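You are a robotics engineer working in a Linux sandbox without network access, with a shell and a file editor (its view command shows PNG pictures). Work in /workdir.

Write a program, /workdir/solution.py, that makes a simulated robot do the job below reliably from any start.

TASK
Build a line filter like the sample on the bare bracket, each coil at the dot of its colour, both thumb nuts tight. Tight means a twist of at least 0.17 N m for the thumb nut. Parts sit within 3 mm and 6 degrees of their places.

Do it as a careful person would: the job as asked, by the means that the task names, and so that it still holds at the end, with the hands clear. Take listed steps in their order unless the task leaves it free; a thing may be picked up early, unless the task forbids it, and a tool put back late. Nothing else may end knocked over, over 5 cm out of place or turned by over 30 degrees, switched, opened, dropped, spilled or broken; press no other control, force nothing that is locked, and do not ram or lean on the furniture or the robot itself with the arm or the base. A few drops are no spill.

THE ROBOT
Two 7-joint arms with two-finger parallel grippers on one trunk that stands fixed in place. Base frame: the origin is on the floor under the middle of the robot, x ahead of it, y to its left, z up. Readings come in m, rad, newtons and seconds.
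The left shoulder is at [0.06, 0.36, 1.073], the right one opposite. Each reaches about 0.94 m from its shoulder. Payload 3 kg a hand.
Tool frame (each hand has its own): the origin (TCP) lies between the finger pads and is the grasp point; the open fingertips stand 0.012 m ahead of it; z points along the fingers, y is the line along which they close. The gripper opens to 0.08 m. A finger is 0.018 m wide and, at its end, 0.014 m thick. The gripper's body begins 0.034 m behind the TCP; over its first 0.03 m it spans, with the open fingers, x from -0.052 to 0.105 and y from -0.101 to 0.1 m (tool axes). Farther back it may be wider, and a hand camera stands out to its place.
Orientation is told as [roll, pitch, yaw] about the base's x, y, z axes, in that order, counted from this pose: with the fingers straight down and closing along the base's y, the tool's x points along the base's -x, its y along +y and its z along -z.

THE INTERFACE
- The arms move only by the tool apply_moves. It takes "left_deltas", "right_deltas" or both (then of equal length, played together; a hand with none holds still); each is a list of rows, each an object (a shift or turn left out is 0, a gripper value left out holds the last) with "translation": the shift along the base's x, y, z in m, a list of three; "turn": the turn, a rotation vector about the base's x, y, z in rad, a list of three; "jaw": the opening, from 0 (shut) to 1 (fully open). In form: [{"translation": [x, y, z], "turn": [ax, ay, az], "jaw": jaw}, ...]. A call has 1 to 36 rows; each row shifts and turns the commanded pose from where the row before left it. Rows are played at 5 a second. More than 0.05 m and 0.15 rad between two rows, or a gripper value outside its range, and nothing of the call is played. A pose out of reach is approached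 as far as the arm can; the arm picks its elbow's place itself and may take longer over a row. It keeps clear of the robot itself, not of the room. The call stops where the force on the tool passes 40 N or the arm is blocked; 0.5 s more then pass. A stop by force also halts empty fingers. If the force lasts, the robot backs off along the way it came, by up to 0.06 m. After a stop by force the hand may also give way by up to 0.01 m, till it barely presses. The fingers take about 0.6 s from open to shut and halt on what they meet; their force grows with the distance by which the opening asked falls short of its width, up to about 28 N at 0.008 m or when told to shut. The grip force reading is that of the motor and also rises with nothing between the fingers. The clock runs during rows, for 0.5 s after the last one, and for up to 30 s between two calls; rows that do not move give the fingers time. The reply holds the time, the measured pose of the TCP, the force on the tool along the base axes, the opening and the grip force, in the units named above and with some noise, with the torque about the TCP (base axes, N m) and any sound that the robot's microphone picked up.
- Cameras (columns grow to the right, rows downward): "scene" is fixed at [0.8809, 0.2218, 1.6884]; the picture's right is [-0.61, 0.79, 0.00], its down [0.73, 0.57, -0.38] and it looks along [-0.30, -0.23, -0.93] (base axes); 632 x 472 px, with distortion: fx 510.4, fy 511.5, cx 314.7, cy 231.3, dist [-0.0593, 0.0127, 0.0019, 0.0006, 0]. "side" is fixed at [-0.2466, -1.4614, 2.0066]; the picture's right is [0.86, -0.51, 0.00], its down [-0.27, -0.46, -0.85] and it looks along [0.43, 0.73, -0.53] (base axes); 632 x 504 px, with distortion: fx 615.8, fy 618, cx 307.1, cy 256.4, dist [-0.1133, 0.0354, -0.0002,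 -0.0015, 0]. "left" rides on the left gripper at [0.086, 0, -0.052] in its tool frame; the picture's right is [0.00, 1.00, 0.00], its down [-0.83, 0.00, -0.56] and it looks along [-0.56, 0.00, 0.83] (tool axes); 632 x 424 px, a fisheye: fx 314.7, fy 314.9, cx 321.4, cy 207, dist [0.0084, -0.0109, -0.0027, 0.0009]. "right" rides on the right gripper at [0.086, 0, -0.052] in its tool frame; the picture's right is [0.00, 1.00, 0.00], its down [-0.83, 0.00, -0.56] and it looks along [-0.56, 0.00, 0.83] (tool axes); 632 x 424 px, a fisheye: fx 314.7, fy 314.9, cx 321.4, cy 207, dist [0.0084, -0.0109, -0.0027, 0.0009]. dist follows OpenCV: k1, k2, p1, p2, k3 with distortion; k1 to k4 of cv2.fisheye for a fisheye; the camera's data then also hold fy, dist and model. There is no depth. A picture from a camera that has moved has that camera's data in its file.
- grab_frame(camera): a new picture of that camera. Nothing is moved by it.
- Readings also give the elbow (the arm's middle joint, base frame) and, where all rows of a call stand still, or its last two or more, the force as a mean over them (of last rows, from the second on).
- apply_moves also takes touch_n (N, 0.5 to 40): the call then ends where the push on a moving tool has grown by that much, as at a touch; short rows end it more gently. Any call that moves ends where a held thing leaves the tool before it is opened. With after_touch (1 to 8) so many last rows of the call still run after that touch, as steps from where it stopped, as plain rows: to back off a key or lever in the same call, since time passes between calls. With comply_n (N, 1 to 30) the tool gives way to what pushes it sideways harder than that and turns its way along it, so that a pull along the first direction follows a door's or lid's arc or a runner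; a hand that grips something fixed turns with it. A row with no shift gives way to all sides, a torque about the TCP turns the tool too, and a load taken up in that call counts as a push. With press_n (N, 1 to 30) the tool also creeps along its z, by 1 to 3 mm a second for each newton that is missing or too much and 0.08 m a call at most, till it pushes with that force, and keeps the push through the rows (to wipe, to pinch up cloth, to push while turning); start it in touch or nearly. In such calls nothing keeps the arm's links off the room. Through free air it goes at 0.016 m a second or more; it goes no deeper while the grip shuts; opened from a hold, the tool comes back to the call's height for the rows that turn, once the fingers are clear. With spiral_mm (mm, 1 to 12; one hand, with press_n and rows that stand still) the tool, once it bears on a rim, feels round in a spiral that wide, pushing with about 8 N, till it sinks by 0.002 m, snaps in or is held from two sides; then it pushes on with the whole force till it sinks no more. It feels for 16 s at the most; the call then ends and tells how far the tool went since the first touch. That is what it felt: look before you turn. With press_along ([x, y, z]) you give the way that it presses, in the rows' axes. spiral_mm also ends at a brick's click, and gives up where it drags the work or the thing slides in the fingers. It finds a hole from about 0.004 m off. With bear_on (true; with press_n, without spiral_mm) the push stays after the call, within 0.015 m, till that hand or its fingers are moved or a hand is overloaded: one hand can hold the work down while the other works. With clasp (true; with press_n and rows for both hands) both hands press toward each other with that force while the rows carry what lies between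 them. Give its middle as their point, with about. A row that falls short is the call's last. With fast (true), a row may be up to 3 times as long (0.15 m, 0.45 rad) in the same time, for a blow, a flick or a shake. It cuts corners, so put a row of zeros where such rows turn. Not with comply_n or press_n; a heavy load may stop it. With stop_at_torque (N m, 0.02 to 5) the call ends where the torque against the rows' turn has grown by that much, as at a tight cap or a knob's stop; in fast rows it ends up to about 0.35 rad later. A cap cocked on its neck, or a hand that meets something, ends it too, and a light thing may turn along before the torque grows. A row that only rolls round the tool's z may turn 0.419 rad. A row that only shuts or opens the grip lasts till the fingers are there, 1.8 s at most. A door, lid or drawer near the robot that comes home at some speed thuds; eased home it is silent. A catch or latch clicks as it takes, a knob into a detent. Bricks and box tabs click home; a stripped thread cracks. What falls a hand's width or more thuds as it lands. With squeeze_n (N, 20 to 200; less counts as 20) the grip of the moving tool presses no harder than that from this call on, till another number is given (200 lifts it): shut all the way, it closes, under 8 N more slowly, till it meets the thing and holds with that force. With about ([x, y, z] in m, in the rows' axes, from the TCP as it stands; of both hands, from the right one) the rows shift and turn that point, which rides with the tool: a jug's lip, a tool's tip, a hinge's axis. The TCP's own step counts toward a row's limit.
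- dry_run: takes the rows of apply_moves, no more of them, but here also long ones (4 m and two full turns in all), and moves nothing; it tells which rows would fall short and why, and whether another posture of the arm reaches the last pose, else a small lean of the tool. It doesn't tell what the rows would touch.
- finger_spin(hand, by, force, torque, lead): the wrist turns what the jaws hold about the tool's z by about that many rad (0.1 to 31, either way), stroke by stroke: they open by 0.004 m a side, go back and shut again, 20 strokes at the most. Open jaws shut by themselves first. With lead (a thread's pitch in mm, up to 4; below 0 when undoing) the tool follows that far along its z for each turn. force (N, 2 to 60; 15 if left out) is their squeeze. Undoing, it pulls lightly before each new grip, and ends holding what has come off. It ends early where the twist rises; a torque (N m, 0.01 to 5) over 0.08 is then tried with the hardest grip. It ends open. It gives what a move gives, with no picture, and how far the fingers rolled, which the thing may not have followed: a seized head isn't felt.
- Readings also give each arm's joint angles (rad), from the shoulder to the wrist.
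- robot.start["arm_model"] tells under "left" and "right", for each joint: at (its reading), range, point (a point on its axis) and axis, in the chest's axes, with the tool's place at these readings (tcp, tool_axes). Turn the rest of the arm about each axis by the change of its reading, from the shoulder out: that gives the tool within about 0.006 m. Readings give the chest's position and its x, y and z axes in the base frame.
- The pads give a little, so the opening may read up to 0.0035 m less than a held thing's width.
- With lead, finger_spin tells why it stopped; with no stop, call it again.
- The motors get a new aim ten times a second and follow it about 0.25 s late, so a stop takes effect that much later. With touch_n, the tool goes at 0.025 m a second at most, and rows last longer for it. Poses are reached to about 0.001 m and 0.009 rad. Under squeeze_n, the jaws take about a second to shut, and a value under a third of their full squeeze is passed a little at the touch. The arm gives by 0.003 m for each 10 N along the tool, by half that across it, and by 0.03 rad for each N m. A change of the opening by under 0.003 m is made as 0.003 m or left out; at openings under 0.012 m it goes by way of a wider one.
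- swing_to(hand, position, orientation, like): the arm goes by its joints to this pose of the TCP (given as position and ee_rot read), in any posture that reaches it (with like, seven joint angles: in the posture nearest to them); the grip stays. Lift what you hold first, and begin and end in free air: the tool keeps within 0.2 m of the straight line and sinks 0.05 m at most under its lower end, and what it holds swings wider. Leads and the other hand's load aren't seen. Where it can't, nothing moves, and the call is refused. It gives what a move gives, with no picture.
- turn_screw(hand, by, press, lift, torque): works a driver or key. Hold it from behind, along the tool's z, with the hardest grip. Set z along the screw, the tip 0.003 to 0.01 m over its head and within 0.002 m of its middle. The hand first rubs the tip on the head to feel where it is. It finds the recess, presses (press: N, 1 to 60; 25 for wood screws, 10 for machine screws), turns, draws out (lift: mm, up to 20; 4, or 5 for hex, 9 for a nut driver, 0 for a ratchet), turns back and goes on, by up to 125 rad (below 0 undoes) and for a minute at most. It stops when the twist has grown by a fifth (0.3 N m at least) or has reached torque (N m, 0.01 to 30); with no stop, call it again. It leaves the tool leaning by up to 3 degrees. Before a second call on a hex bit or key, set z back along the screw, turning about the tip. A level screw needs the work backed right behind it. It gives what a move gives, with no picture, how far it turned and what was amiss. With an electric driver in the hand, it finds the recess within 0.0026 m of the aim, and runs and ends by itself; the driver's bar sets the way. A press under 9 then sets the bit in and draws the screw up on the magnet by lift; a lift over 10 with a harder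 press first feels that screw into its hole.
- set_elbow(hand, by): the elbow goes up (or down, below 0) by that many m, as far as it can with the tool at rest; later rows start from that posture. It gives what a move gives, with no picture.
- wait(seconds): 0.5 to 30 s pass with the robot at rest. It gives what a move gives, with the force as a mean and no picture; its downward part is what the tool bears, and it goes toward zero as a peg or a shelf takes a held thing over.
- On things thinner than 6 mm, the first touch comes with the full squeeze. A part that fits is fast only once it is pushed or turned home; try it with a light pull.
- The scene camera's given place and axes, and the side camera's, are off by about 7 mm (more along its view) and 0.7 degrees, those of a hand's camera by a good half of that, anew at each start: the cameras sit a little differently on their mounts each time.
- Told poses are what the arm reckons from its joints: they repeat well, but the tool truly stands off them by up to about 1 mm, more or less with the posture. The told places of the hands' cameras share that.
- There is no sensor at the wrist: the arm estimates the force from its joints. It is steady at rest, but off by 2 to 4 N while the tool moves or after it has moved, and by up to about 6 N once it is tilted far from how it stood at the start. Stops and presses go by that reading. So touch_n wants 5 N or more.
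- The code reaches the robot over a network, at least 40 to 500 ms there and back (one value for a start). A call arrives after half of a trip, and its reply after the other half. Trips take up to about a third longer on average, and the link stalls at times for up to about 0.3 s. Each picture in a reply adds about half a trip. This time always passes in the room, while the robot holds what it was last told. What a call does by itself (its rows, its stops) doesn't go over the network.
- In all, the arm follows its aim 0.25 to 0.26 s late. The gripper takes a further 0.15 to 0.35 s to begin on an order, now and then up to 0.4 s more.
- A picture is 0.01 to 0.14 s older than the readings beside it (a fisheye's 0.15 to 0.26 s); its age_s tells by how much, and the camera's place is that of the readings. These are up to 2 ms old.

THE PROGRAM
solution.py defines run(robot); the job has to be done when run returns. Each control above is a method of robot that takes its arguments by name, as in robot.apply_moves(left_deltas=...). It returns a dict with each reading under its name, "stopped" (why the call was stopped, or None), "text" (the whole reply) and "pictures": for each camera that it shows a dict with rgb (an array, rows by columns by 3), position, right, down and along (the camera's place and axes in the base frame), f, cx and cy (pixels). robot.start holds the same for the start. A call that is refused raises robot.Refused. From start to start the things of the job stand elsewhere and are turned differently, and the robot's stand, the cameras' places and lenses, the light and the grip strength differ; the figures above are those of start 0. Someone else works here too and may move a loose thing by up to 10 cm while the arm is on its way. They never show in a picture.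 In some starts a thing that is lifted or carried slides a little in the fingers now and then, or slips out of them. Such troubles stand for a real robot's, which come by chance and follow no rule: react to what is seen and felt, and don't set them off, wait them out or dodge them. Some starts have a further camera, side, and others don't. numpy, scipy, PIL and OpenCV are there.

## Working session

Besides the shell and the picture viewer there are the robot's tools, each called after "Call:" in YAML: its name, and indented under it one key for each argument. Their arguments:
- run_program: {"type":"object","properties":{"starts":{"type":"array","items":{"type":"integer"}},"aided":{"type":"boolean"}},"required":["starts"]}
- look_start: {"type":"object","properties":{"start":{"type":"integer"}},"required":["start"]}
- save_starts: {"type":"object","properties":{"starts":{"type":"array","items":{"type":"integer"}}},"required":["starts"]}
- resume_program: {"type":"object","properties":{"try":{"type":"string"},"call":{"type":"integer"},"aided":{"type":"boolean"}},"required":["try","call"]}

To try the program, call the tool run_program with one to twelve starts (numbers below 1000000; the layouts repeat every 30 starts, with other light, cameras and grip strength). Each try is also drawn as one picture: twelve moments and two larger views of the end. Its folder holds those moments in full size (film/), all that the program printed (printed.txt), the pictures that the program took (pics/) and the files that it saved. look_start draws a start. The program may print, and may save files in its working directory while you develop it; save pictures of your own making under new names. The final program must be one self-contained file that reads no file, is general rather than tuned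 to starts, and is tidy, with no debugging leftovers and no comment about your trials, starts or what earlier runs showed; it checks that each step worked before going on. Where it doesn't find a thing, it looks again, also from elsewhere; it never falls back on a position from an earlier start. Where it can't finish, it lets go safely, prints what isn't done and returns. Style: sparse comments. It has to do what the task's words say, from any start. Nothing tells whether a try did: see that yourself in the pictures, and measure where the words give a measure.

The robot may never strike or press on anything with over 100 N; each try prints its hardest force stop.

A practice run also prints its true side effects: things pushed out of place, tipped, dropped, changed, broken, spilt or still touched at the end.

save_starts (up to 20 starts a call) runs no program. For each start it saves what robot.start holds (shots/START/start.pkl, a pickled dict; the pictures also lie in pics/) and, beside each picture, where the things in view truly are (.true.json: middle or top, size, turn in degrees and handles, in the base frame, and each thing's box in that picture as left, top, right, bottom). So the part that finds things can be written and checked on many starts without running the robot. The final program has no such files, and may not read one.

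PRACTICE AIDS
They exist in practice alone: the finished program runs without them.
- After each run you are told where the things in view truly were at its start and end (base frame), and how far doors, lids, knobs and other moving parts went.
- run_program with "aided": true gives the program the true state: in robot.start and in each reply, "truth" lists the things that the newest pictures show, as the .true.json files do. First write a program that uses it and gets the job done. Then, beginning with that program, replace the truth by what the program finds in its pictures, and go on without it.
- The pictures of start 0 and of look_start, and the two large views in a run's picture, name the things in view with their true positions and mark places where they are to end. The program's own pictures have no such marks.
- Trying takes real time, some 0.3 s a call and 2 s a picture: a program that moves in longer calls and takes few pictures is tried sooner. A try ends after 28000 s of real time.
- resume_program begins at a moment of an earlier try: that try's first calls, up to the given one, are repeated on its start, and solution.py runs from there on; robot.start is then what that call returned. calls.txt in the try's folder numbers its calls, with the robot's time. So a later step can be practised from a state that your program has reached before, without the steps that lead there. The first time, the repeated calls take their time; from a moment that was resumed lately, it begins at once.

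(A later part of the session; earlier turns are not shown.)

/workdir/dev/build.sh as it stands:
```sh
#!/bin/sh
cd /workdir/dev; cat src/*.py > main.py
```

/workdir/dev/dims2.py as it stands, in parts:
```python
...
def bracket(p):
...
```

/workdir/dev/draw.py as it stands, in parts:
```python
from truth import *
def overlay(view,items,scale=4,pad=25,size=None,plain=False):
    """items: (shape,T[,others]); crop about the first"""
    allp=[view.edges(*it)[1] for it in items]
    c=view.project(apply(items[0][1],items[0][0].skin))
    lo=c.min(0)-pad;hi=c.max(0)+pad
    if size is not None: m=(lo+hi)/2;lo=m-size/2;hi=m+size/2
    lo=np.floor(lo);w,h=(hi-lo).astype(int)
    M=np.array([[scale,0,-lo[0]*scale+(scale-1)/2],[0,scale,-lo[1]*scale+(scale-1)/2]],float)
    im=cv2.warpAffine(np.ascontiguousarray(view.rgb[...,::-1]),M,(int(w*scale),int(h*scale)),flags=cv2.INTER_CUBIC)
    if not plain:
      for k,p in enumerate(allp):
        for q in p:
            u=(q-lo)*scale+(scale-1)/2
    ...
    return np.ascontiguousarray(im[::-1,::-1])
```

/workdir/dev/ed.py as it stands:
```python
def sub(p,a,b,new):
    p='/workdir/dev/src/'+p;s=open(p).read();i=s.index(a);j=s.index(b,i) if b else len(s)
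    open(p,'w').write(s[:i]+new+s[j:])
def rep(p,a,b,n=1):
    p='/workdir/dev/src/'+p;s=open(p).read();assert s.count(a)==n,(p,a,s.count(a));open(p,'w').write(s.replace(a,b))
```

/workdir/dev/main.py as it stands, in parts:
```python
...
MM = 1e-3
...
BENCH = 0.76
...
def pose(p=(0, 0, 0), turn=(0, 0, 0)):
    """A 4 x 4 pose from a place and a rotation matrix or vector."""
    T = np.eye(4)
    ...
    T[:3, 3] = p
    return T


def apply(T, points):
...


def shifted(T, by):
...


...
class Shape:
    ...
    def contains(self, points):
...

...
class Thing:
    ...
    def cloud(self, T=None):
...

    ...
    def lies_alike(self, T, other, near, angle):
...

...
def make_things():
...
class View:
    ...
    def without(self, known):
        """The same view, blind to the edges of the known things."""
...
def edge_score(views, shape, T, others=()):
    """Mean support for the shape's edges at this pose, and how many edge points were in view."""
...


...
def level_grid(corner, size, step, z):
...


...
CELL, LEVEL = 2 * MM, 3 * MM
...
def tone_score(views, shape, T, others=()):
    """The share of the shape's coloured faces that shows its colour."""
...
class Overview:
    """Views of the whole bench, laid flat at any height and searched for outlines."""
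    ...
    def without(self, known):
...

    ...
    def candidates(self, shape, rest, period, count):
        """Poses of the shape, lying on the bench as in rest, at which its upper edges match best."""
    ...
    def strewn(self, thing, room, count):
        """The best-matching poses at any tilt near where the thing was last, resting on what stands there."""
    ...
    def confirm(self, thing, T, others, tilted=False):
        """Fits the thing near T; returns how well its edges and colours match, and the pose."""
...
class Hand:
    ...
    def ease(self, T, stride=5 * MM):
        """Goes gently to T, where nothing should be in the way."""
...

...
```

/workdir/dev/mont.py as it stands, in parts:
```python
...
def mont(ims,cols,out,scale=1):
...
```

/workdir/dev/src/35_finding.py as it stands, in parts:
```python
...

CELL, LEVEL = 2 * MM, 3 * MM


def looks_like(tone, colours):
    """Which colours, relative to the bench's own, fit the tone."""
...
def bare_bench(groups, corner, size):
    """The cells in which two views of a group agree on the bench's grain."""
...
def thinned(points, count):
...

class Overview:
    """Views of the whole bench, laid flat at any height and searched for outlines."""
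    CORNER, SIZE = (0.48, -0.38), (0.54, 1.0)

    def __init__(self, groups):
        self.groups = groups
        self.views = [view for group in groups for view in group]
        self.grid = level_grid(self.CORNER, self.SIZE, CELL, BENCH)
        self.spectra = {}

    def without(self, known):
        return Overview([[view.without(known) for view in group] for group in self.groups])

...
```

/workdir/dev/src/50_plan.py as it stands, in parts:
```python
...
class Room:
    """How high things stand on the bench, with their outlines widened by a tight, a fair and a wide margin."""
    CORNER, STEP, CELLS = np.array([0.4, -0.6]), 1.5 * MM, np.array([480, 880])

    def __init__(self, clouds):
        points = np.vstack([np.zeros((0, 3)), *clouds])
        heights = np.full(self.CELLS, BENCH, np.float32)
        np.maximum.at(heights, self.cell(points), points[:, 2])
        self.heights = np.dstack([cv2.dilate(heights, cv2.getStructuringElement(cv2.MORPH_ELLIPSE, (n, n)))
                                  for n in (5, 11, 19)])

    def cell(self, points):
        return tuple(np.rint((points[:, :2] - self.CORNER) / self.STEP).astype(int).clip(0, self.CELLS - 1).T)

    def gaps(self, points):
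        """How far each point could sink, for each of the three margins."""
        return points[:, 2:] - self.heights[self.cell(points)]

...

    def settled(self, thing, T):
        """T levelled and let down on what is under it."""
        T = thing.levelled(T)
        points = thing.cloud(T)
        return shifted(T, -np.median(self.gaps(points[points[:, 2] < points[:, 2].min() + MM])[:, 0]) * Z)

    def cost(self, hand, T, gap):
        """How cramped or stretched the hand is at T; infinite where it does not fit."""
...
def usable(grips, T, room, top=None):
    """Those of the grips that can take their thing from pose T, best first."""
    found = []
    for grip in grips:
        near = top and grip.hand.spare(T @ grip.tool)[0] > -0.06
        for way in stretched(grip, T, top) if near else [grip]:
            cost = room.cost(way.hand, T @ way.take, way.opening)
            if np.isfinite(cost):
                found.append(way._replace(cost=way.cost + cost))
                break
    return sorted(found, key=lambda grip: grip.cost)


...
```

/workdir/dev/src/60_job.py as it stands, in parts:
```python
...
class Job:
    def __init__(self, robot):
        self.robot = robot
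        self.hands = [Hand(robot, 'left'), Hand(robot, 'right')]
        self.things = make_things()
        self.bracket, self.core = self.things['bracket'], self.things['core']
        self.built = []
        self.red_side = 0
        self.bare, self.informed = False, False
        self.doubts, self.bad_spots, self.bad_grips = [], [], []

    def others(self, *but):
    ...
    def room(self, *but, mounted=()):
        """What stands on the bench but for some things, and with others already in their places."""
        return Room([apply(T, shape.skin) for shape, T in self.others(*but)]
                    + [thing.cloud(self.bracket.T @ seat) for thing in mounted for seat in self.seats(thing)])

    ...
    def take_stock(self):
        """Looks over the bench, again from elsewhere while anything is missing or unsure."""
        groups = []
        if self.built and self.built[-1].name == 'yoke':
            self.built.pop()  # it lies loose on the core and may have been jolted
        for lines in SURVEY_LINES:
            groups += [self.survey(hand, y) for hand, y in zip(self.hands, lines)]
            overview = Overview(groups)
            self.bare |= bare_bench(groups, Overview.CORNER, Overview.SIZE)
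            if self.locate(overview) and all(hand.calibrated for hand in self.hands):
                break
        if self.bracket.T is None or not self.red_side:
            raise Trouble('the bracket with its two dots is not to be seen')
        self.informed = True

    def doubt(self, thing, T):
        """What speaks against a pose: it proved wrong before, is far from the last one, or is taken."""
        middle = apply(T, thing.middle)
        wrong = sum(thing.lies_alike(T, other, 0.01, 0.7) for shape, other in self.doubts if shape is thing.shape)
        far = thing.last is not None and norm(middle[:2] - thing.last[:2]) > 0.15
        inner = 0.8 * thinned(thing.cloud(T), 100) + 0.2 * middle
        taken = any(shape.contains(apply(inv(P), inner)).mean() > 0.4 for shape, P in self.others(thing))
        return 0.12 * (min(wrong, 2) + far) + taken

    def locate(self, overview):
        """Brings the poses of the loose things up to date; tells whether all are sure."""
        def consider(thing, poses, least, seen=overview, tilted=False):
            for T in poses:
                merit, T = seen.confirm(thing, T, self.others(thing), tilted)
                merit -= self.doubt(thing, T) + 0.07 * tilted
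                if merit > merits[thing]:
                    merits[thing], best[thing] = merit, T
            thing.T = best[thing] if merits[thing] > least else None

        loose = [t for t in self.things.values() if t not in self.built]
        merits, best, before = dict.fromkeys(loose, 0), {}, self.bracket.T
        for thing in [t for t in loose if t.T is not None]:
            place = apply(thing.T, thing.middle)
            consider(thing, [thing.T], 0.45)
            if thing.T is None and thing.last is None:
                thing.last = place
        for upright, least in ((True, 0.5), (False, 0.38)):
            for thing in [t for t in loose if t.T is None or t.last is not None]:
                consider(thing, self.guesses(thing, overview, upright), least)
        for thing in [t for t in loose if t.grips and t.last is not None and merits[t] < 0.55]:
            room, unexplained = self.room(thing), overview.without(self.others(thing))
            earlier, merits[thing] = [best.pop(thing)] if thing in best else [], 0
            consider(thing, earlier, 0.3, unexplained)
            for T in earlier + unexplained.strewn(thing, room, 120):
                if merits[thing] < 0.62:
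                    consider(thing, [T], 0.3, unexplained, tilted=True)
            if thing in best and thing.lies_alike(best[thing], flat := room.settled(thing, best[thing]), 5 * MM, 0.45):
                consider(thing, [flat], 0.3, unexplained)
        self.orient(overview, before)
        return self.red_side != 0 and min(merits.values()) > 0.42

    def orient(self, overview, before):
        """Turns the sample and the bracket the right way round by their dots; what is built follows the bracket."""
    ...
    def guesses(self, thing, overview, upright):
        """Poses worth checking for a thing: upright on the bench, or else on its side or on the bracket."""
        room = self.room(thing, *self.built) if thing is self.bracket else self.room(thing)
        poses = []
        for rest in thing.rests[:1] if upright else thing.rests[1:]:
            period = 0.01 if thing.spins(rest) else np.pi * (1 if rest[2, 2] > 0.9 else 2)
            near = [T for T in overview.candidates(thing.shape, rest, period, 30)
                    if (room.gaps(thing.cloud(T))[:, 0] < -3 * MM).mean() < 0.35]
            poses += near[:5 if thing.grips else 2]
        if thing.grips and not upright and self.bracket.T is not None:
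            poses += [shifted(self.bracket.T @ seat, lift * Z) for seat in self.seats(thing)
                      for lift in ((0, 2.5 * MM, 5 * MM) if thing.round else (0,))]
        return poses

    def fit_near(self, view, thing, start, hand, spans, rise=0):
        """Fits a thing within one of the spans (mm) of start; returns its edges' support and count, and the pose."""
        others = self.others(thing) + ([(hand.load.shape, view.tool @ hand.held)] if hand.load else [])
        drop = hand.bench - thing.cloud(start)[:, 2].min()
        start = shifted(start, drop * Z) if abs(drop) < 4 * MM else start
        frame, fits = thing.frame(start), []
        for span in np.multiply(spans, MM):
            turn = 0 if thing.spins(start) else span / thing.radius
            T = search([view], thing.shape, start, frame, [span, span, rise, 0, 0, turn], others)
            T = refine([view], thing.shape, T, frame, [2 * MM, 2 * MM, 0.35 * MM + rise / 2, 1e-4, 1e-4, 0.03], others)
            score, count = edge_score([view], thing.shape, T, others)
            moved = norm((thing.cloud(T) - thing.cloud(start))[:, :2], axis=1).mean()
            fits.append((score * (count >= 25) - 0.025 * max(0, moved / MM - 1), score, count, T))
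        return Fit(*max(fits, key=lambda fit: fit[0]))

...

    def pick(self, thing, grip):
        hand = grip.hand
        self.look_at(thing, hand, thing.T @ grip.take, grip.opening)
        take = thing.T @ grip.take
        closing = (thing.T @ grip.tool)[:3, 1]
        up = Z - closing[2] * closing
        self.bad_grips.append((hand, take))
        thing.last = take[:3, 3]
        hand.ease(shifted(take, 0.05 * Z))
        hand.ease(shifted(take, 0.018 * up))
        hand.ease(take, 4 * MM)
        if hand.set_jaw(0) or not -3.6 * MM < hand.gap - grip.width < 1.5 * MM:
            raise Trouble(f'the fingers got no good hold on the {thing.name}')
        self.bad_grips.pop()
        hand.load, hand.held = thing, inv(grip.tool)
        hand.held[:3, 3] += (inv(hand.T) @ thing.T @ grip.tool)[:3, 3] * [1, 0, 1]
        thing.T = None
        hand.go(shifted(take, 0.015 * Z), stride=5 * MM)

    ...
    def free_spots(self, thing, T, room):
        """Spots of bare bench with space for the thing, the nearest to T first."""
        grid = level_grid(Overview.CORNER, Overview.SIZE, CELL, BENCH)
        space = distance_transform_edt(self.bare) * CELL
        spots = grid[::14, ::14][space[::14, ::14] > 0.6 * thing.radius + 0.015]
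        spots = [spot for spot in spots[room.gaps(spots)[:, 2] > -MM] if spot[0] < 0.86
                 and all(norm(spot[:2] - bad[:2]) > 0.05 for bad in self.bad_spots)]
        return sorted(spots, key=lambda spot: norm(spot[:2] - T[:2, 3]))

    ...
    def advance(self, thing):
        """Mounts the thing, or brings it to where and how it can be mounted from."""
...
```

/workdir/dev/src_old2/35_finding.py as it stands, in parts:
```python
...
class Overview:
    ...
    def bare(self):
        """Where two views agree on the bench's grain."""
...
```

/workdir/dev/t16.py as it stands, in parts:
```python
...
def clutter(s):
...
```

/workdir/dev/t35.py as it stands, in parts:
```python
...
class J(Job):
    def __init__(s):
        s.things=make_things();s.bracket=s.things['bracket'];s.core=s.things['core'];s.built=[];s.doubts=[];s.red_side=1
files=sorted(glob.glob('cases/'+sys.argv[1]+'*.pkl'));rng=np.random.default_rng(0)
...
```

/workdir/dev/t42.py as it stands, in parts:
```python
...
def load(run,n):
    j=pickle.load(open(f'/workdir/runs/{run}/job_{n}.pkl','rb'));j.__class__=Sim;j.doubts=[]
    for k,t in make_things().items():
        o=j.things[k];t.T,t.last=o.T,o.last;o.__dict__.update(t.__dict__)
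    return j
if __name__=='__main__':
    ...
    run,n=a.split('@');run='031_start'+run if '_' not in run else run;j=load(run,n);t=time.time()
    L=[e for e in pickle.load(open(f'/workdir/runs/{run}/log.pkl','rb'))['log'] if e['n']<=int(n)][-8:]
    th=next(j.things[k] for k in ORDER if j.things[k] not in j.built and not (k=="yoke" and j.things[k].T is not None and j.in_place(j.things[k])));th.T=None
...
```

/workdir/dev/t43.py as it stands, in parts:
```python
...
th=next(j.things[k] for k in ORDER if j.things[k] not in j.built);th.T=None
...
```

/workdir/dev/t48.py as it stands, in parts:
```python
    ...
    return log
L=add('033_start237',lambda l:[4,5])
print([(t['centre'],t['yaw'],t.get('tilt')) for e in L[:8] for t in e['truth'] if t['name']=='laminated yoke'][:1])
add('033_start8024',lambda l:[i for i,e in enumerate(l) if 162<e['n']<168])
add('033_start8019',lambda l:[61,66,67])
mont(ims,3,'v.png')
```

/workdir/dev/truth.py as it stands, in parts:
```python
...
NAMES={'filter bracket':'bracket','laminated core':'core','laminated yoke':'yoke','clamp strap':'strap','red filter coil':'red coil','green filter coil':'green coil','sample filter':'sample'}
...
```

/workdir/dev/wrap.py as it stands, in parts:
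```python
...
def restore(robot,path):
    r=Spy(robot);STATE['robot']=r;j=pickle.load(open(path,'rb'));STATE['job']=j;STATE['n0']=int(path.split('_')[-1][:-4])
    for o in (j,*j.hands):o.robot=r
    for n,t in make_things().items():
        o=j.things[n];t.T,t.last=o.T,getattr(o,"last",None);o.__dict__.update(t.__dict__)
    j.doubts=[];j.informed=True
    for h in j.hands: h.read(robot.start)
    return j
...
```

View /workdir/dev/v.png

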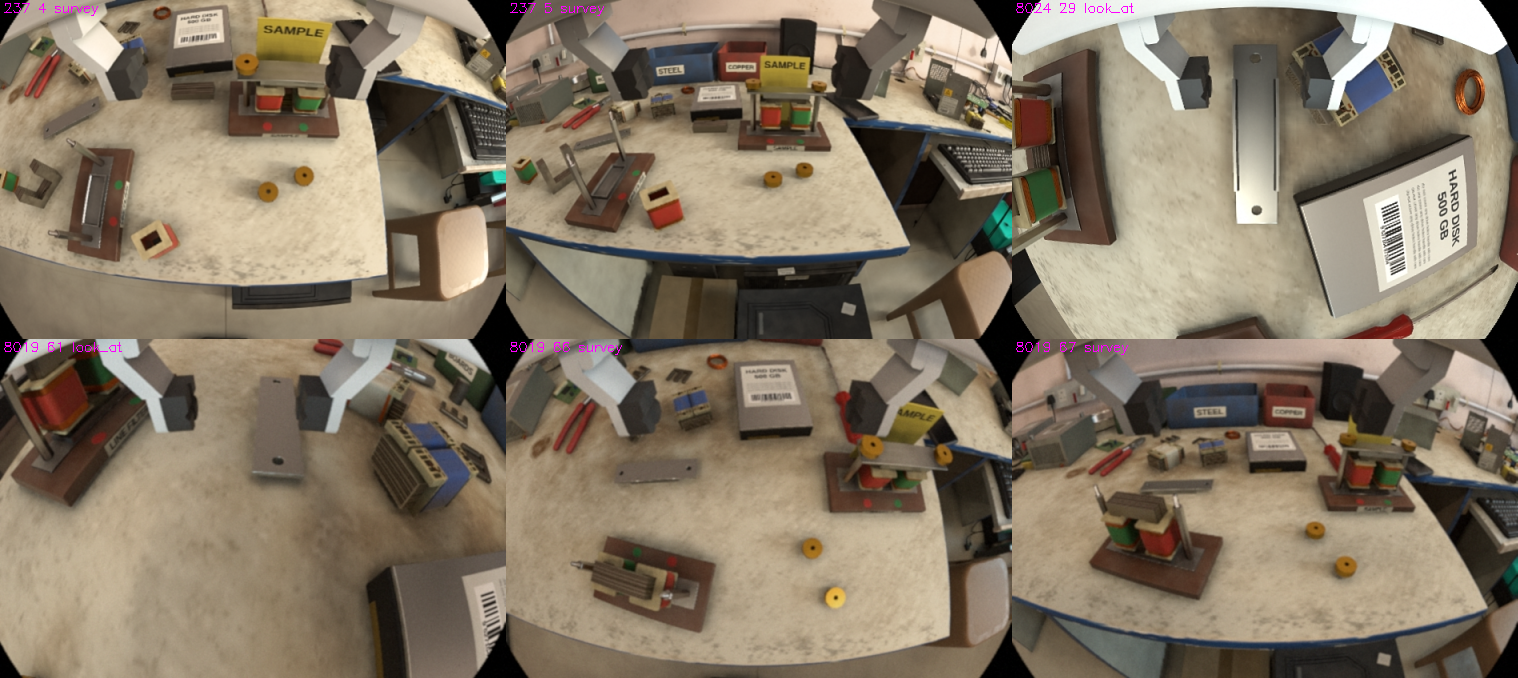

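```bash
cd /workdir/dev; export OMP_NUM_THREADS=1; cat > t49.py <<'E'
from t42 import *
from draw import *;from mont import mont
ims=[]
for run,i,name,c,yaw in (('033_start237',0,'yoke',(.84,-.006),-90),('033_start237',8,'yoke',(.84,-.006),-90),('033_start8019',62,'strap',(.773,.056),-84)):
    log=pickle.load(open(f'/workdir/runs/{run}/log.pkl','rb'))['log'][i:i+8];V=[e['view'] for e in log];o=Overview([V[:4],V[4:]]);th=make_things()[name]
    yaw=[t['yaw'] for e in log for t in e['truth'] if NAMES.get(t['name'])==name][0]
    m,T=o.confirm(th,pose([*c,BENCH],yaw*DEG*Z),[])
    print(run,round(m,2),T[:3,3].round(4),[(np.round(edge_score([v],th.shape,T),2).tolist(),round(float(tone_score([v],th.shape,T)),2)) for v in V])
    C=o.candidates(th.shape,th.rests[0],np.pi,30);print([k for k,P in enumerate(C) if norm(P[:2,3]-T[:2,3])<.01],[P[:2,3].round(3).tolist() for P in C[:6]])
    for k in (4,5,6,7): ims.append(overlay(V[k],[(th.shape,T)],2.5,size=120))
mont(ims,4,'v.png')
E
timeout 300 python t49.py
```

```text
033_start237 0.57 [ 0.8396 -0.005   0.7599] [([0.56, 147.0], 0.96), ([0.74, 147.0], 0.93), ([0.0, 0.0], 0.0), ([0.8, 8.0], 0.83), ([0.59, 147.0], 1.0), ([0.56, 147.0], 1.0), ([0.59, 147.0], 1.0), ([0.53, 67.0], 0.99)]
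[13] [[0.674, 0.116], [0.686, 0.086], [0.674, 0.086], [0.656, 0.088], [0.696, 0.144], [0.678, 0.144]]
033_start237 0.55 [ 0.8398 -0.0051  0.7596] [([0.7, 48.0], 0.9), ([0.58, 147.0], 0.95), ([0.66, 74.0], 0.9), ([0.63, 147.0], 0.99), ([0.57, 147.0], 1.0), ([0.54, 147.0], 0.99), ([0.52, 133.0], 0.99), ([0.56, 132.0], 0.99)]
[15] [[0.674, 0.116], [0.714, 0.084], [0.674, 0.086], [0.686, 0.086], [0.63, 0.088], [0.676, 0.144]]
033_start8019 0.5 [0.7735 0.0555 0.7599] [([0.59, 160.0], 1.0), ([0.61, 160.0], 1.0), ([0.5, 14.0], 0.93), ([0.61, 79.0], 0.98), ([0.54, 160.0], 0.99), ([0.58, 160.0], 1.0), ([0.47, 160.0], 0.99), ([0.39, 116.0], 1.0)]
[0] [[0.774, 0.054], [0.726, -0.346], [0.882, 0.236], [0.73, -0.242], [0.732, -0.268], [0.6, 0.066]]
```

View /workdir/dev/v.png

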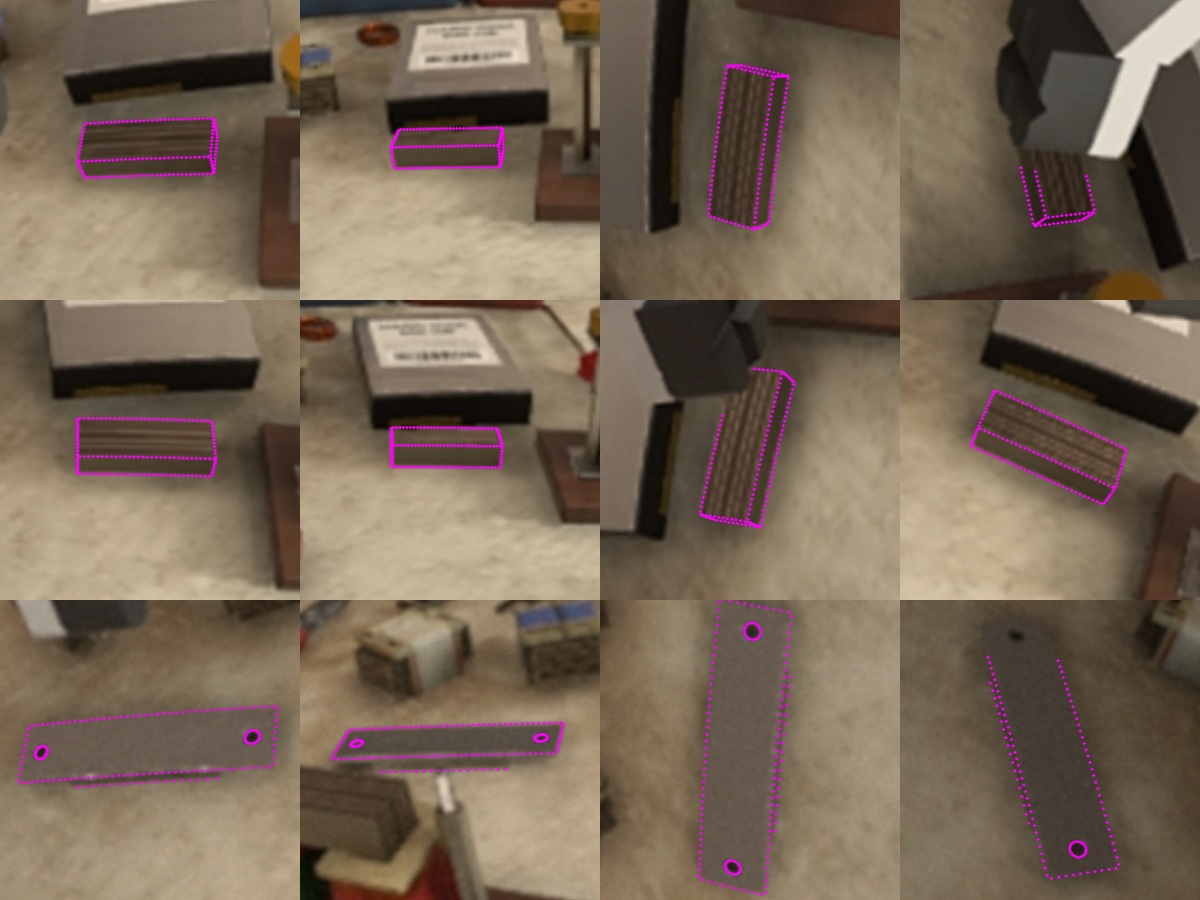

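```bash
cd /workdir/dev; export OMP_NUM_THREADS=1; rm -rf src_old5; cp -r src src_old5; python - <<'E'
from ed import *
sub('60_job.py','''    def locate(self, overview):''',"        self.orient(overview, before)",'''    def locate(self, overview):
        """Brings the poses of the loose things up to date; tells whether all are sure."""
        def consider(thing, fits, least, enough=1):
            for merit, T in fits:
                merit -= self.doubt(thing, T)
                if merit > merits[thing]:
                    merits[thing], best[thing] = merit, T
                if merit > enough:
                    break
            thing.T = best[thing] if merits[thing] > least else None

        def level(thing, poses):
            return (overview.confirm(thing, T, self.others(thing)) for T in poses)

        loose = [t for t in self.things.values() if t not in self.built]
        merits, best, before = dict.fromkeys(loose, 0), {}, self.bracket.T
        for thing in [t for t in loose if t.T is not None]:
            place = apply(thing.T, thing.middle)
            consider(thing, level(thing, [thing.T]), 0.45)
            if thing.T is None and thing.last is None:
                thing.last = place
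        for upright, least in ((True, 0.5), (False, 0.38)):
            for thing in [t for t in loose if t.T is None or t.last is not None]:
                consider(thing, level(thing, self.guesses(thing, overview, upright)), least)
        for thing in [t for t in loose if t.grips and t.last is not None and merits[t] < 0.55]:
            merits[thing] = 0
            consider(thing, self.fallen(thing, overview, [best[thing]] if thing in best else []), 0.3, 0.65)
''')
rep('60_job.py','''    def fit_near(self''','''    def fallen(self, thing, overview, likely):
        """Fits for a thing that may lie at any tilt, to the edges that the other things do not account for."""
        room, known = self.room(thing), self.others(thing)
        overview = overview.without(known)
        for T in likely:
            yield overview.confirm(thing, T, known)
        for T in likely + overview.strewn(thing, room, 120):
            merit, T = overview.confirm(thing, T, known, tilted=True)
            flat = room.settled(thing, T)
            if merit > 0.3 and thing.lies_alike(T, flat, 5 * MM, 0.45):
                yield overview.confirm(thing, flat, known)
            if room.occupied(thing.cloud(T)).any():
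                yield merit - 0.07, T

    def fit_near(self''')
rep('60_job.py',"rest, period, 30)","rest, period, 40)")
rep('60_job.py',"near[:5 if thing.grips else 2]","near[:12 if thing.grips else 2]")
rep('50_plan.py','''    def settled(self''','''    def occupied(self, points):
        """Which points have something under or near them."""
        return self.heights[self.cell(points)][:, 1] > BENCH + MM

    def settled(self''')
rep('60_job.py',"""        self.doubts, self.bad_spots, self.bad_grips = [], [], []""","""        self.doubts, self.bad_spots, self.bad_grips, self.clutter = [], [], [], []""")
rep('60_job.py',"""        return Room([apply(T, shape.skin) for shape, T in self.others(*but)]
""","""        return Room([apply(T, shape.skin) for shape, T in self.others(*but)] + self.clutter
""")
rep('60_job.py',"""        hand.ease(shifted(take, 0.05 * Z))
        hand.ease(shifted(take, 0.018 * up))
        hand.ease(take, 4 * MM)
""","""        try:
            hand.ease(shifted(take, 0.05 * Z))
            hand.ease(shifted(take, 0.018 * up))
            hand.ease(take, 4 * MM)
        except Trouble:
            self.note_clutter(take[:3, 3])
            raise
""")
rep('60_job.py','''    def pick(self, thing, grip):''','''    def note_clutter(self, place):
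        """From now on counts as an obstacle what is neither bare bench nor a known thing round this place."""
        grid = level_grid(Overview.CORNER, Overview.SIZE, CELL, BENCH + 0.04)
        unknown = ~self.bare & ~self.room().occupied(grid.reshape(-1, 3)).reshape(self.bare.shape)
        unknown = cv2.morphologyEx(np.uint8(unknown), cv2.MORPH_OPEN, np.ones((13, 13)))
        self.clutter.append(grid[(cv2.erode(unknown, np.ones((5, 5))) > 0) & (norm(grid - place, axis=2) < 0.16)])

    def pick(self, thing, grip):''')
E
sh build.sh; sed -i 's/j.__class__=Sim;j.doubts=\[\]/j.__class__=Sim;j.doubts=[];j.__dict__.setdefault("clutter",[])/' t42.py; sed -i 's/s.doubts=\[\];s.red_side=1/s.doubts=[];s.clutter=[];s.red_side=1/' t35.py; sed -i 's/j.doubts=\[\];j.informed=True/j.doubts=[];j.informed=True;j.__dict__.setdefault("clutter",[])/' wrap.py
cat > t50.py <<'E'
from t42 import *
from mont import mont
ims=[]
for run,n,name in (('033_start8024',198,'strap'),('033_start8028',212,'strap'),('033_start237',244,'yoke'),('033_start233',102,'strap')):
    j=load(run,n);th=j.things[name];j.note_clutter(th.T[:3,3]);j.bad_grips=[]
    im=np.dstack([j.bare*np.uint8(200)]*3);g=level_grid(Overview.CORNER,Overview.SIZE,CELL,BENCH)
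    for pts,col in [(j.clutter[0],(0,0,255))]+[(t.cloud(),(255,0,0) if t is not th else (0,200,0)) for t in j.things.values()]:
        c=np.rint((pts[:,:2]-Overview.CORNER)/CELL).astype(int).clip(0,np.subtract(j.bare.shape,1));im[c[:,0],c[:,1]]=col
    ims.append(cv2.resize(im[::-1,::-1],None,fx=1.4,fy=1.4,interpolation=cv2.INTER_NEAREST));t=time.time()
    try:
        for _ in range(4):
            if th not in j.built: j.advance(th)
    except Trouble as e: j.log+=f' !!{e}'
    print(run,j.log,round(time.time()-t),flush=True)
mont(ims,2,'v.png')
E
(timeout 560 python t43.py 033_start8019@404 '[.773,.056,.764]' > a.txt 2>&1 &); timeout 560 python t50.py; tail -4 a.txt
```

```text
033_start8024  DRAG(str,l,c1.5,L0,[-0.02  0.    0.  ]) RELAY(str) str:l6 RELAY(str) 15
033_start8028  RELAY(str) str:l6 RELAY(str) 2
033_start237  DRAG(yok,l,c5.5,L30,[-0.09  0.    0.  ]) 24
033_start233  DRAG(str,l,c3.5,L20,[-0.06  0.    0.  ]) 13
```

View /workdir/dev/v.png

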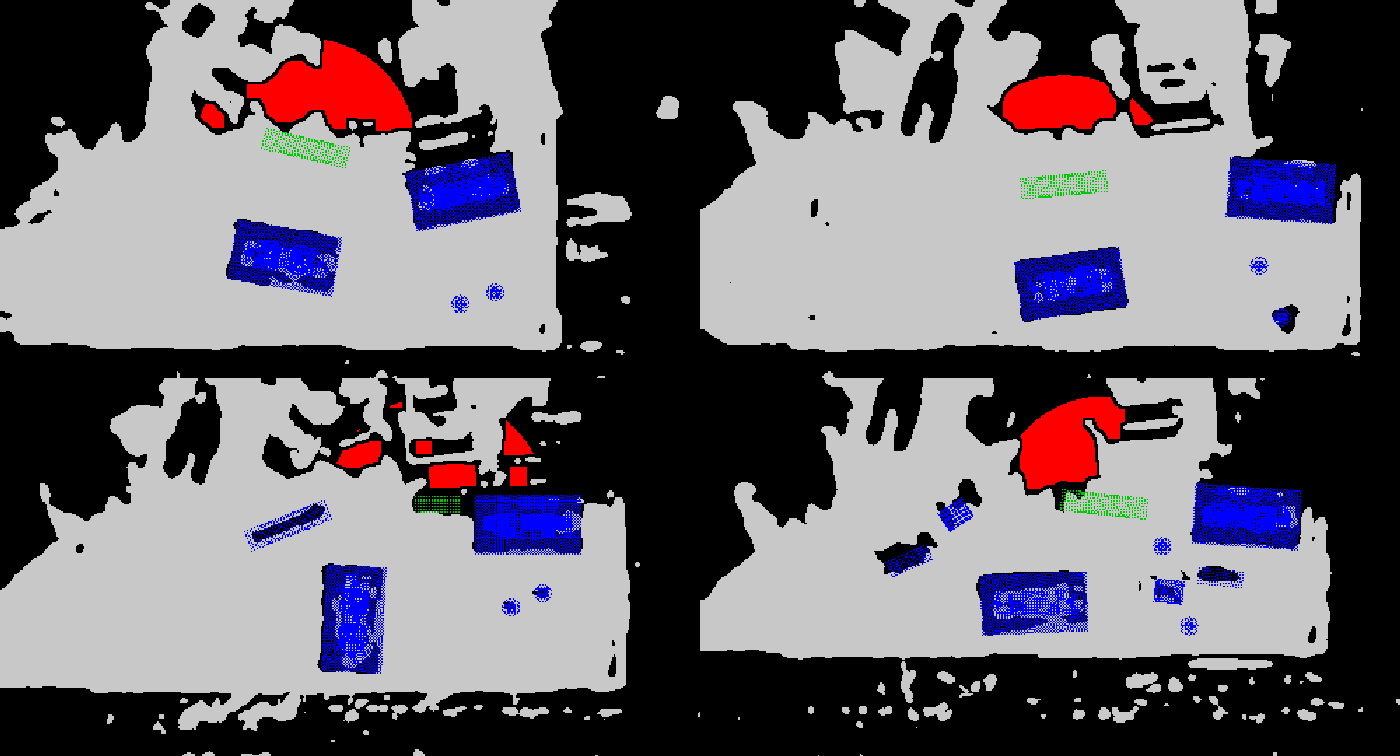

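```bash
cd /workdir/dev; export OMP_NUM_THREADS=1; sleep 30; tail -3 a.txt; grep "^\[\(21[2-9]\|220\|43[7-9]\|44[0-6]\) " ../runs/033_start8028/trace.txt | cut -c1-420 | grep -v "LOCATE\|TRUTH" | sed 's/stopped in row.*got//'; grep "^\[\(189\|19.\|20.\|21.\|22[0-8]\) " ../runs/033_start233/trace.txt | cut -c1-170;  grep "^\[\(15[1-9]\|16.\|17[0-6]\) " ../runs/033_start239/trace.txt | cut -c1-170
```

```text
True 0.39 [ 0.9001 -0.0593  0.7979] [ 0.03  1.   -0.04] 175 [  0.39 814.  ] 0.97 0.0
True 0.29 [ 0.8904 -0.0539  0.7797] [ 0.24  0.86 -0.45] 162 [  0.29 812.  ] 0.95 0.0
[ 0.7642 -0.0406  0.8413] True
[212 478s] PICK strap left cost 6.3 at [26.  0. -7.] w 0.029 lean 45 tilt 0 open 41 from [0.755 0.099 0.769]
[212 478s] ELBOW left [0.546, -0.625, -0.916, 2.646, -0.585, 0.997, 0.082]
[216 497s]   #38 refit strap True [ 0.2 -0.1 -0.3][0.  0.  0.1] [  0.72 162.  ] 
[219 504s]    OFF  [0.5 0.  4.1] [ 0.003 -0.008  0.003] spare [0.1006 0.2848] q [0.613, 1.045, -0.565, 1.454, 1.566, 1.127, 0.951] F [-1.8, -0.4, 1.0]
[220 505s]    OFF None [0.5 0.6 3.5] [ 0.002 -0.013 -0.005] spare [0.1006 0.2848] q [0.609, 1.047, -0.564, 1.454, 1.564, 1.129, 0.942] F [-0.9, 0.5, 6.3]
[220 505s] TROUBLE something is in the way of the left hand
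[437 1024s] PICK first nut right cost 7.8 at [ 0.  0. -3.] w 0.024 lean 40 tilt 2 open 80 from [0.674 0.05  0.773]
[437 1024s] ELBOW left [0.541, -0.623, -0.909, 2.648, -0.586, 0.997, 0.082]
[442 1048s]   #79 refit first nut True [ 0.3  0.6 -0.1][ 0.  0. -0.] [ 0.61 90.  ] inB [48.7 54.3 12.7][136.2 117.6   0. ]
[446 1056s] STOP apply_moves stopped in row 1 (right hand): the force on the tool passed its limit at 40 N (the readings are from after the stop); th
[446 1056s] TROUBLE the fingers got no good hold on the first nut
[189 378s]   #40 refit bracket True [-0.1 -0.2  0.2][ 0. -0.  0.] [  0.74 241.  ] 
[189 378s]   #40 refit red coil True [-0.6  0.4  0.3][ 0.  -0.  -0.1] [  0.74 150.  ] inB [-24.9   0.6  30.5][ 0.  -0.  -0.1]
[189 378s] PICK green coil left cost 0.0 at [ 0. -0. 40.] w 0.04 lean 0 tilt 0 open 52 from [0.824 0.254 0.76 ]
[192 386s]   #41 refit green coil True [-0.1  0.2  0.1][-0.   0.  -0.2] [  0.72 195.  ] 
[197 394s]   gap 0.0397
[200 399s]   #42 load [ 0.5 -0.1 -0.8] [ 0.   0.1 -0. ] [  0.83 170.  ]
[200 399s]   #42 refit bracket True [-0.1 -0.2 -0.3][-0.  0.  0.] [  0.8 186. ] 
[200 399s]   #42 refit core True [-0.5 -0.6 -0.1][ 0.   0.  -0.9] [  0.61 189.  ] inB [ 0.2  0.9 16.2][ -0.   -0.  179.1]
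[202 403s]     feel_in free [ 0.6  0.2 45.3]
[209 410s]     feel_in free [-0.3  0.3 38.4]
[210 415s]     lower free [0.  0.  3.7]
[212 417s]     lower stop [0.  0.  3.6]
[214 420s]     lower free [0.  0.  3.5]
[216 423s]    OFF None [ 0.   0.5 -3.8] [-0.001 -0.002 -0.002] spare [0.075  2.4781] q [0.134, 0.771, 0.326, 1.395, -0.264, 1.016, -1.033] F [-1.3, 0.0, -2.6]
[219 424s]   #43 load [ 0.6 -0.2  2.7] [ 0.2  0.7 -0.1] [  0.85 170.  ]
[219 424s]   #43 refit bracket True [-0.1  0.2  0.1][ 0.  0. -0.] [  0.8 188. ] 
[219 424s]   #43 refit core True [-0.1 -0.1  0.1][ 0.   0.  -0.1] [  0.63 189.  ] inB [ 0.3  1.  16.3][ -0.  -0. 179.]
[221 428s]     feel_in free [ 0.  -0.2 44.3]
[223 430s]     feel_in free [-0.6  0.1 38.4]
[224 435s]     lower free [0.  0.  0.6]
[151 266s]   #26 refit bracket True [ 0.1 -0.   0.3][ 0.  -0.  -0.4] [  0.75 144.  ] 
[151 266s]   #26 refit green coil True [-0.3 -0.5  0. ][-0.  -0.   0.6] [  0.79 164.  ] inB [24.7  1.1 30.2][  0.    0.  179.7]
[151 266s] PICK yoke right cost 0.0 at [ 0.  0. 14.] w 0.022 lean 0 tilt 0 open 34 from [ 0.592 -0.276  0.76 ]
[155 276s]   #27 refit yoke True [ 1.5  1.1 -0.1][-0.  -0.   0.2] [  0.59 109.  ] 
[160 283s]   gap 0.0217
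[163 289s]   #28 load [-0.2 -0.  -0.2] [-0.2  0.2  0. ] [ 0.69 76.  ]
[163 289s]   #28 refit bracket True [-0.6 -0.8 -0.7][ 0. -0.  1.] [  0.81 185.  ] 
[165 292s]     feel_in free [ 0.7 -1.7  2.1]
[170 297s]     feel_in free [0.1 0.5 0.8]
[171 298s]     lower free [ 0.  0. -0.]
[176 303s]   #29 refit bracket True [-0.3  0.1 -0.1][ 0.  -0.  -0.1] [  0.83 182.  ] 
[176 303s]   #29 refit yoke True [-0.1 -2.3 -0.2][-0.  0.  0.] [  0.61 137.  ] inB [ 0.1  2.3 71.8][   0.    0. -180.]
[176 303s] TROUBLE the yoke is not seen in its place
```

```bash
cd /workdir/dev; export OMP_NUM_THREADS=1; python - <<'E'
from ed import *
rep('50_plan.py',"""            cost = room.cost(way.hand, T @ way.take, way.opening)
""","""            cost = max(room.cost(way.hand, T @ way.take, gap) for gap in np.arange(way.opening, way.width, -0.025))
""")
sub('60_job.py','''    def note_clutter''','''    def pick(self''','''    def note_clutter(self, place):
        """From now on counts as an obstacle what is neither bare bench nor a known thing beside or beyond a place."""
        grid = level_grid(Overview.CORNER, Overview.SIZE, CELL, BENCH + 0.04)
        unknown = ~self.bare & ~self.room().occupied(grid.reshape(-1, 3)).reshape(self.bare.shape)
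        unknown = cv2.dilate(cv2.erode(np.uint8(unknown), np.ones((13, 13))), np.ones((9, 9))) > 0
        self.clutter.append(grid[unknown & (norm(grid - place, axis=2) < 0.16) & (grid[..., 0] > place[0] - 0.02)])

''')
E
sh build.sh; (timeout 570 python t36.py 'range(30)' > a.txt 2>&1 &);  timeout 560 python t42.py 033_start8019@404 032_start6024@431 032_start6018@506 6009@386 | cut -c1-250; sleep 100; cat a.txt | awk '{printf "%s | ", $0}'
```

```text
033_start8019@404 strap (array([ 0.8899, -0.0596,  0.7745]), 90) []  !!no hand can get at the strap 74s
032_start6024@431 first nut (array([ 0.6866, -0.0135,  0.7718]), 90) [([0.687, -0.014, 0.771], 90)]  fir:r7 RELAY(fir) 53s
032_start6018@506 strap (array([0.6619, 0.0552, 0.7708]), 29) [([0.662, 0.054, 0.771], 31)]  DRAG(str,r,c3.5,L20,[ 0.078 -0.045  0.   ]) 152s
6009@386 first nut (array([ 0.6425, -0.046 ,  0.7701]), 40) [([0.642, -0.046, 0.77], 40)]  fir:l8 RELAY(fir) 60s
0   str:l4 8s | 1   7s | 2   8s | 3   5s | 4   7s | 5   RELAY(yok) 11s | 6   RELAY(str) 10s | 7   str:l4 13s | 8   str:l4 11s | 9   RELAY(red) RELAY(yok) 15s | 10   DRAG(sec,r,c9.3,L25,[-0.03   0.052  0.   ]) sec:r4 RELAY(sec) RELAY(sec) 33s | 11   RELAY(gre) RELAY(yok) fir:l3 18s | 12   yok:l3 RELAY(yok) 19s | 13   str:l3 RELAY(str) cor:l7 RELAY(yok) 12s | 14   6s | 15   5s | 16   cor:r3 11s | 17   str:l3 RELAY(str) RELAY(gre) 13s | 18   5s | 19   RELAY(gre) 20s | 20   str:r3 7s | 21   RELAY(yok) 12s | 22   str:l6 RELAY(str) str:l4 RELAY(sec) 20s | 23   str:l5 RELAY(str) RELAY(yok) 13s | 24   4s | 25   str:l6 RELAY(str) RELAY(sec) 10s | 26   str:r3 sec:l3 RELAY(sec) 44s | 27   yok:l6 RELAY(yok) RELAY(sec) 22s | 28   str:l3 9s | 29 missing ['sample'] | 
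```

```bash
cd /workdir/dev; export OMP_NUM_THREADS=1; grep -n "Overview.CORNER\|self.CORNER\|self.grid\|self.SIZE" src/*.py | cut -c1-150; python - <<'E'
from ed import *
rep('35_finding.py',"CELL, LEVEL = 2 * MM, 3 * MM\n","CELL, LEVEL = 2 * MM, 3 * MM\nCORNER, SIZE = (0.48, -0.38), (0.54, 1.0)\nGRID = level_grid(CORNER, SIZE, CELL, BENCH)\n")
rep('35_finding.py','''    CORNER, SIZE = (0.48, -0.38), (0.54, 1.0)

''','''
''')
rep('35_finding.py',"        self.grid = level_grid(self.CORNER, self.SIZE, CELL, BENCH)\n","")
rep('35_finding.py',"self.CORNER, self.SIZE","CORNER, SIZE")
rep('35_finding.py',"self.grid","GRID",2)
rep('50_plan.py',"    CORNER, STEP, CELLS =","    ORIGIN, STEP, CELLS =")
sub('50_plan.py',"    def cell(self","    def gaps",'''    def cell(self, points):
        cells = np.rint((points[..., :2] - self.ORIGIN) / self.STEP).astype(int).clip(0, self.CELLS - 1)
        return cells[..., 0], cells[..., 1]

''')
rep('50_plan.py',"self.heights[self.cell(points)][:, 1] > BENCH + MM","self.heights[self.cell(points)][..., 1] > BENCH + MM")
rep('60_job.py',"bare_bench(groups, Overview.CORNER, Overview.SIZE)","bare_bench(groups, CORNER, SIZE)")
rep('60_job.py',"self.bare, self.informed = False, False","self.bare, self.informed = np.zeros(GRID.shape[:2], bool), False")
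rep('60_job.py',"""        grid = level_grid(Overview.CORNER, Overview.SIZE, CELL, BENCH)
        space""","        space")
rep('60_job.py',"spots = grid[::14","spots = GRID[::14")
sub('60_job.py',"        grid = level_grid(Overview.CORNER","    def pick(self",'''        unknown = np.uint8(~self.bare & ~self.room().occupied(GRID))
        unknown = cv2.dilate(cv2.erode(unknown, np.ones((13, 13))), np.ones((9, 9))) > 0
        near = (norm(GRID - place, axis=2) < 0.16) & (GRID[..., 0] > place[0] - 0.02)
        self.clutter.append(GRID[unknown & near] + 0.04 * Z)

''')
sub('60_job.py',"    def doubt(self","    def locate(self",'''    def doubt(self, thing, T):
        """What speaks against a pose: it proved wrong before, is far from the last one, on clutter, or taken."""
        count = min(2, sum(thing.lies_alike(T, other, 0.01, 0.7) for shape, other in self.doubts if shape is thing.shape))
        middle, others = apply(T, thing.middle), self.others(thing)
        if thing.last is not None:
            count += norm(middle[:2] - thing.last[:2]) > 0.15
            under = Room([thing.cloud(T)]).occupied(GRID)
            count += self.bare[under].sum() < 0.4 * under.sum()
        inner = 0.8 * thinned(thing.cloud(T), 100) + 0.2 * middle
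        return 0.12 * count + any(shape.contains(apply(inv(P), inner)).mean() > 0.4 for shape, P in others)

''')
rep('60_job.py',"""            for merit, T in fits:
                merit -= self.doubt(thing, T)
""","""            for merit, T in fits:
                if merit > merits[thing]:
                    merit -= self.doubt(thing, T)
""")
rep('60_job.py',"""        self.informed = True

    def doubt""","""        self.bare |= Room([self.bracket.cloud()]).occupied(GRID)
        self.informed = True

    def doubt""")
rep('60_job.py',"""        thing.last = take[:3, 3]
""","""        thing.last = take[:3, 3]
        self.bare |= Room([thing.cloud()]).occupied(GRID)
""")
E
sh build.sh; sed -i 's/level_grid(Overview.CORNER,Overview.SIZE,CELL,BENCH)/GRID/' t36.py t50.py; sed -i 's/s.doubts=\[\];s.clutter=\[\];/s.doubts=[];s.clutter=[];s.bare=np.ones(GRID.shape[:2],bool);/' t35.py;  sed -i 's/^    return j$/    j.bare=j.bare|Room([j.bracket.cloud()]).occupied(GRID)\n    return j/' t42.py; timeout 560 python t42.py 033_start8019@404 032_start6018@506 | cut -c1-250
```

```text
src/35_finding.py:87:        self.grid = level_grid(self.CORNER, self.SIZE, CELL, BENCH)
src/35_finding.py:95:            self.spectra[level] = fft2(edge_layer(self.views, self.CORNER, self.SIZE, BENCH + level * LEVEL))
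src/35_finding.py:102:        best, best_yaw = np.zeros((2, *self.grid.shape[:2]))
src/35_finding.py:115:        return [pose(self.grid[i, j], best_yaw[i, j] * Z) @ rest for i, j in peaks]
src/50_plan.py:24:        return tuple(np.rint((points[:, :2] - self.CORNER) / self.STEP).astype(int).clip(0, self.CELLS - 1).T)
src/60_job.py:115:            self.bare |= bare_bench(groups, Overview.CORNER, Overview.SIZE)
src/60_job.py:297:        grid = level_grid(Overview.CORNER, Overview.SIZE, CELL, BENCH + 0.04)
src/60_job.py:332:        grid = level_grid(Overview.CORNER, Overview.SIZE, CELL, BENCH)
033_start8019@404 strap (array([ 0.8899, -0.0596,  0.7745]), 90) []  !!no hand can get at the strap 74s
032_start6018@506 strap (array([0.6619, 0.0552, 0.7708]), 29) [([0.662, 0.054, 0.771], 31)]  DRAG(str,l,c3.0,L10,[ 0.03  -0.052  0.   ]) 119s
```

```bash
cd /workdir/dev; export OMP_NUM_THREADS=1; timeout 500 python t43.py 033_start8019@404 '[.773,.056,.764]' 2>&1 | sort -k2 -n -r | head -14; cat > t51.py <<'E'
from t42 import *
j=load('033_start8019',404);th=j.things['strap']
im=np.dstack([j.bare*np.uint8(200)]*3)
for pts,col in [(t.cloud(),(255,0,0) if t is not th else (0,200,0)) for t in j.things.values()]:
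    c=np.rint((pts[:,:2]-CORNER)/CELL).astype(int).clip(0,np.subtract(j.bare.shape,1));im[c[:,0],c[:,1]]=col
cv2.imwrite('v.png',cv2.resize(im[::-1,::-1],None,fx=1.6,fy=1.6,interpolation=cv2.INTER_NEAREST))
E
python t51.py
```

```text
[ 0.7642 -0.0406  0.8413] True
True 0.6 [ 0.8893 -0.0603  0.7907] [ 0.29  0.95 -0.07] 167 [  0.6 812. ] 0.99 0.0
True 0.59 [ 0.887  -0.0599  0.7862] [ 0.17  0.99 -0.01] 164 [  0.59 858.  ] 0.99 0.0
True 0.59 [ 0.8862 -0.06    0.7818] [-0.12 -0.99 -0.  ] 163 [  0.59 897.  ] 0.99 0.0
True 0.59 [ 0.8855 -0.0607  0.7932] [ 0.28  0.96 -0.06] 165 [  0.59 860.  ] 0.99 0.0
True 0.56 [ 0.8966 -0.0589  0.7741] [0.15 0.99 0.01] 169 [  0.56 874.  ] 1.0 0.12
False 0.56 [ 0.8909 -0.0596  0.7745] [0. 1. 0.] 165 [  0.56 907.  ] 0.97 0.0
False 0.56 [ 0.8899 -0.0596  0.7745] [-0. -1.  0.] 165 [  0.56 911.  ] 0.97 0.0
True 0.55 [ 0.8992 -0.0599  0.7921] [ 0.3  -0.95 -0.03] 174 [  0.55 809.  ] 1.0 0.0
True 0.55 [ 0.8794 -0.0603  0.7804] [-0.1  -0.99  0.01] 159 [  0.55 885.  ] 0.97 0.0
False 0.55 [ 0.8867 -0.0601  0.7745] [ 0.  1. -0.] 163 [  0.55 905.  ] 0.96 0.0
False 0.54 [ 0.8975 -0.0597  0.7745] [-0.  1. -0.] 170 [  0.54 881.  ] 0.99 0.0
False 0.54 [ 0.8864 -0.0597  0.7745] [0. 1. 0.] 162 [  0.54 916.  ] 0.97 0.0
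False 0.53 [ 0.8989 -0.059   0.7745] [-0.  1.  0.] 171 [  0.53 843.  ] 0.99 0.0
```

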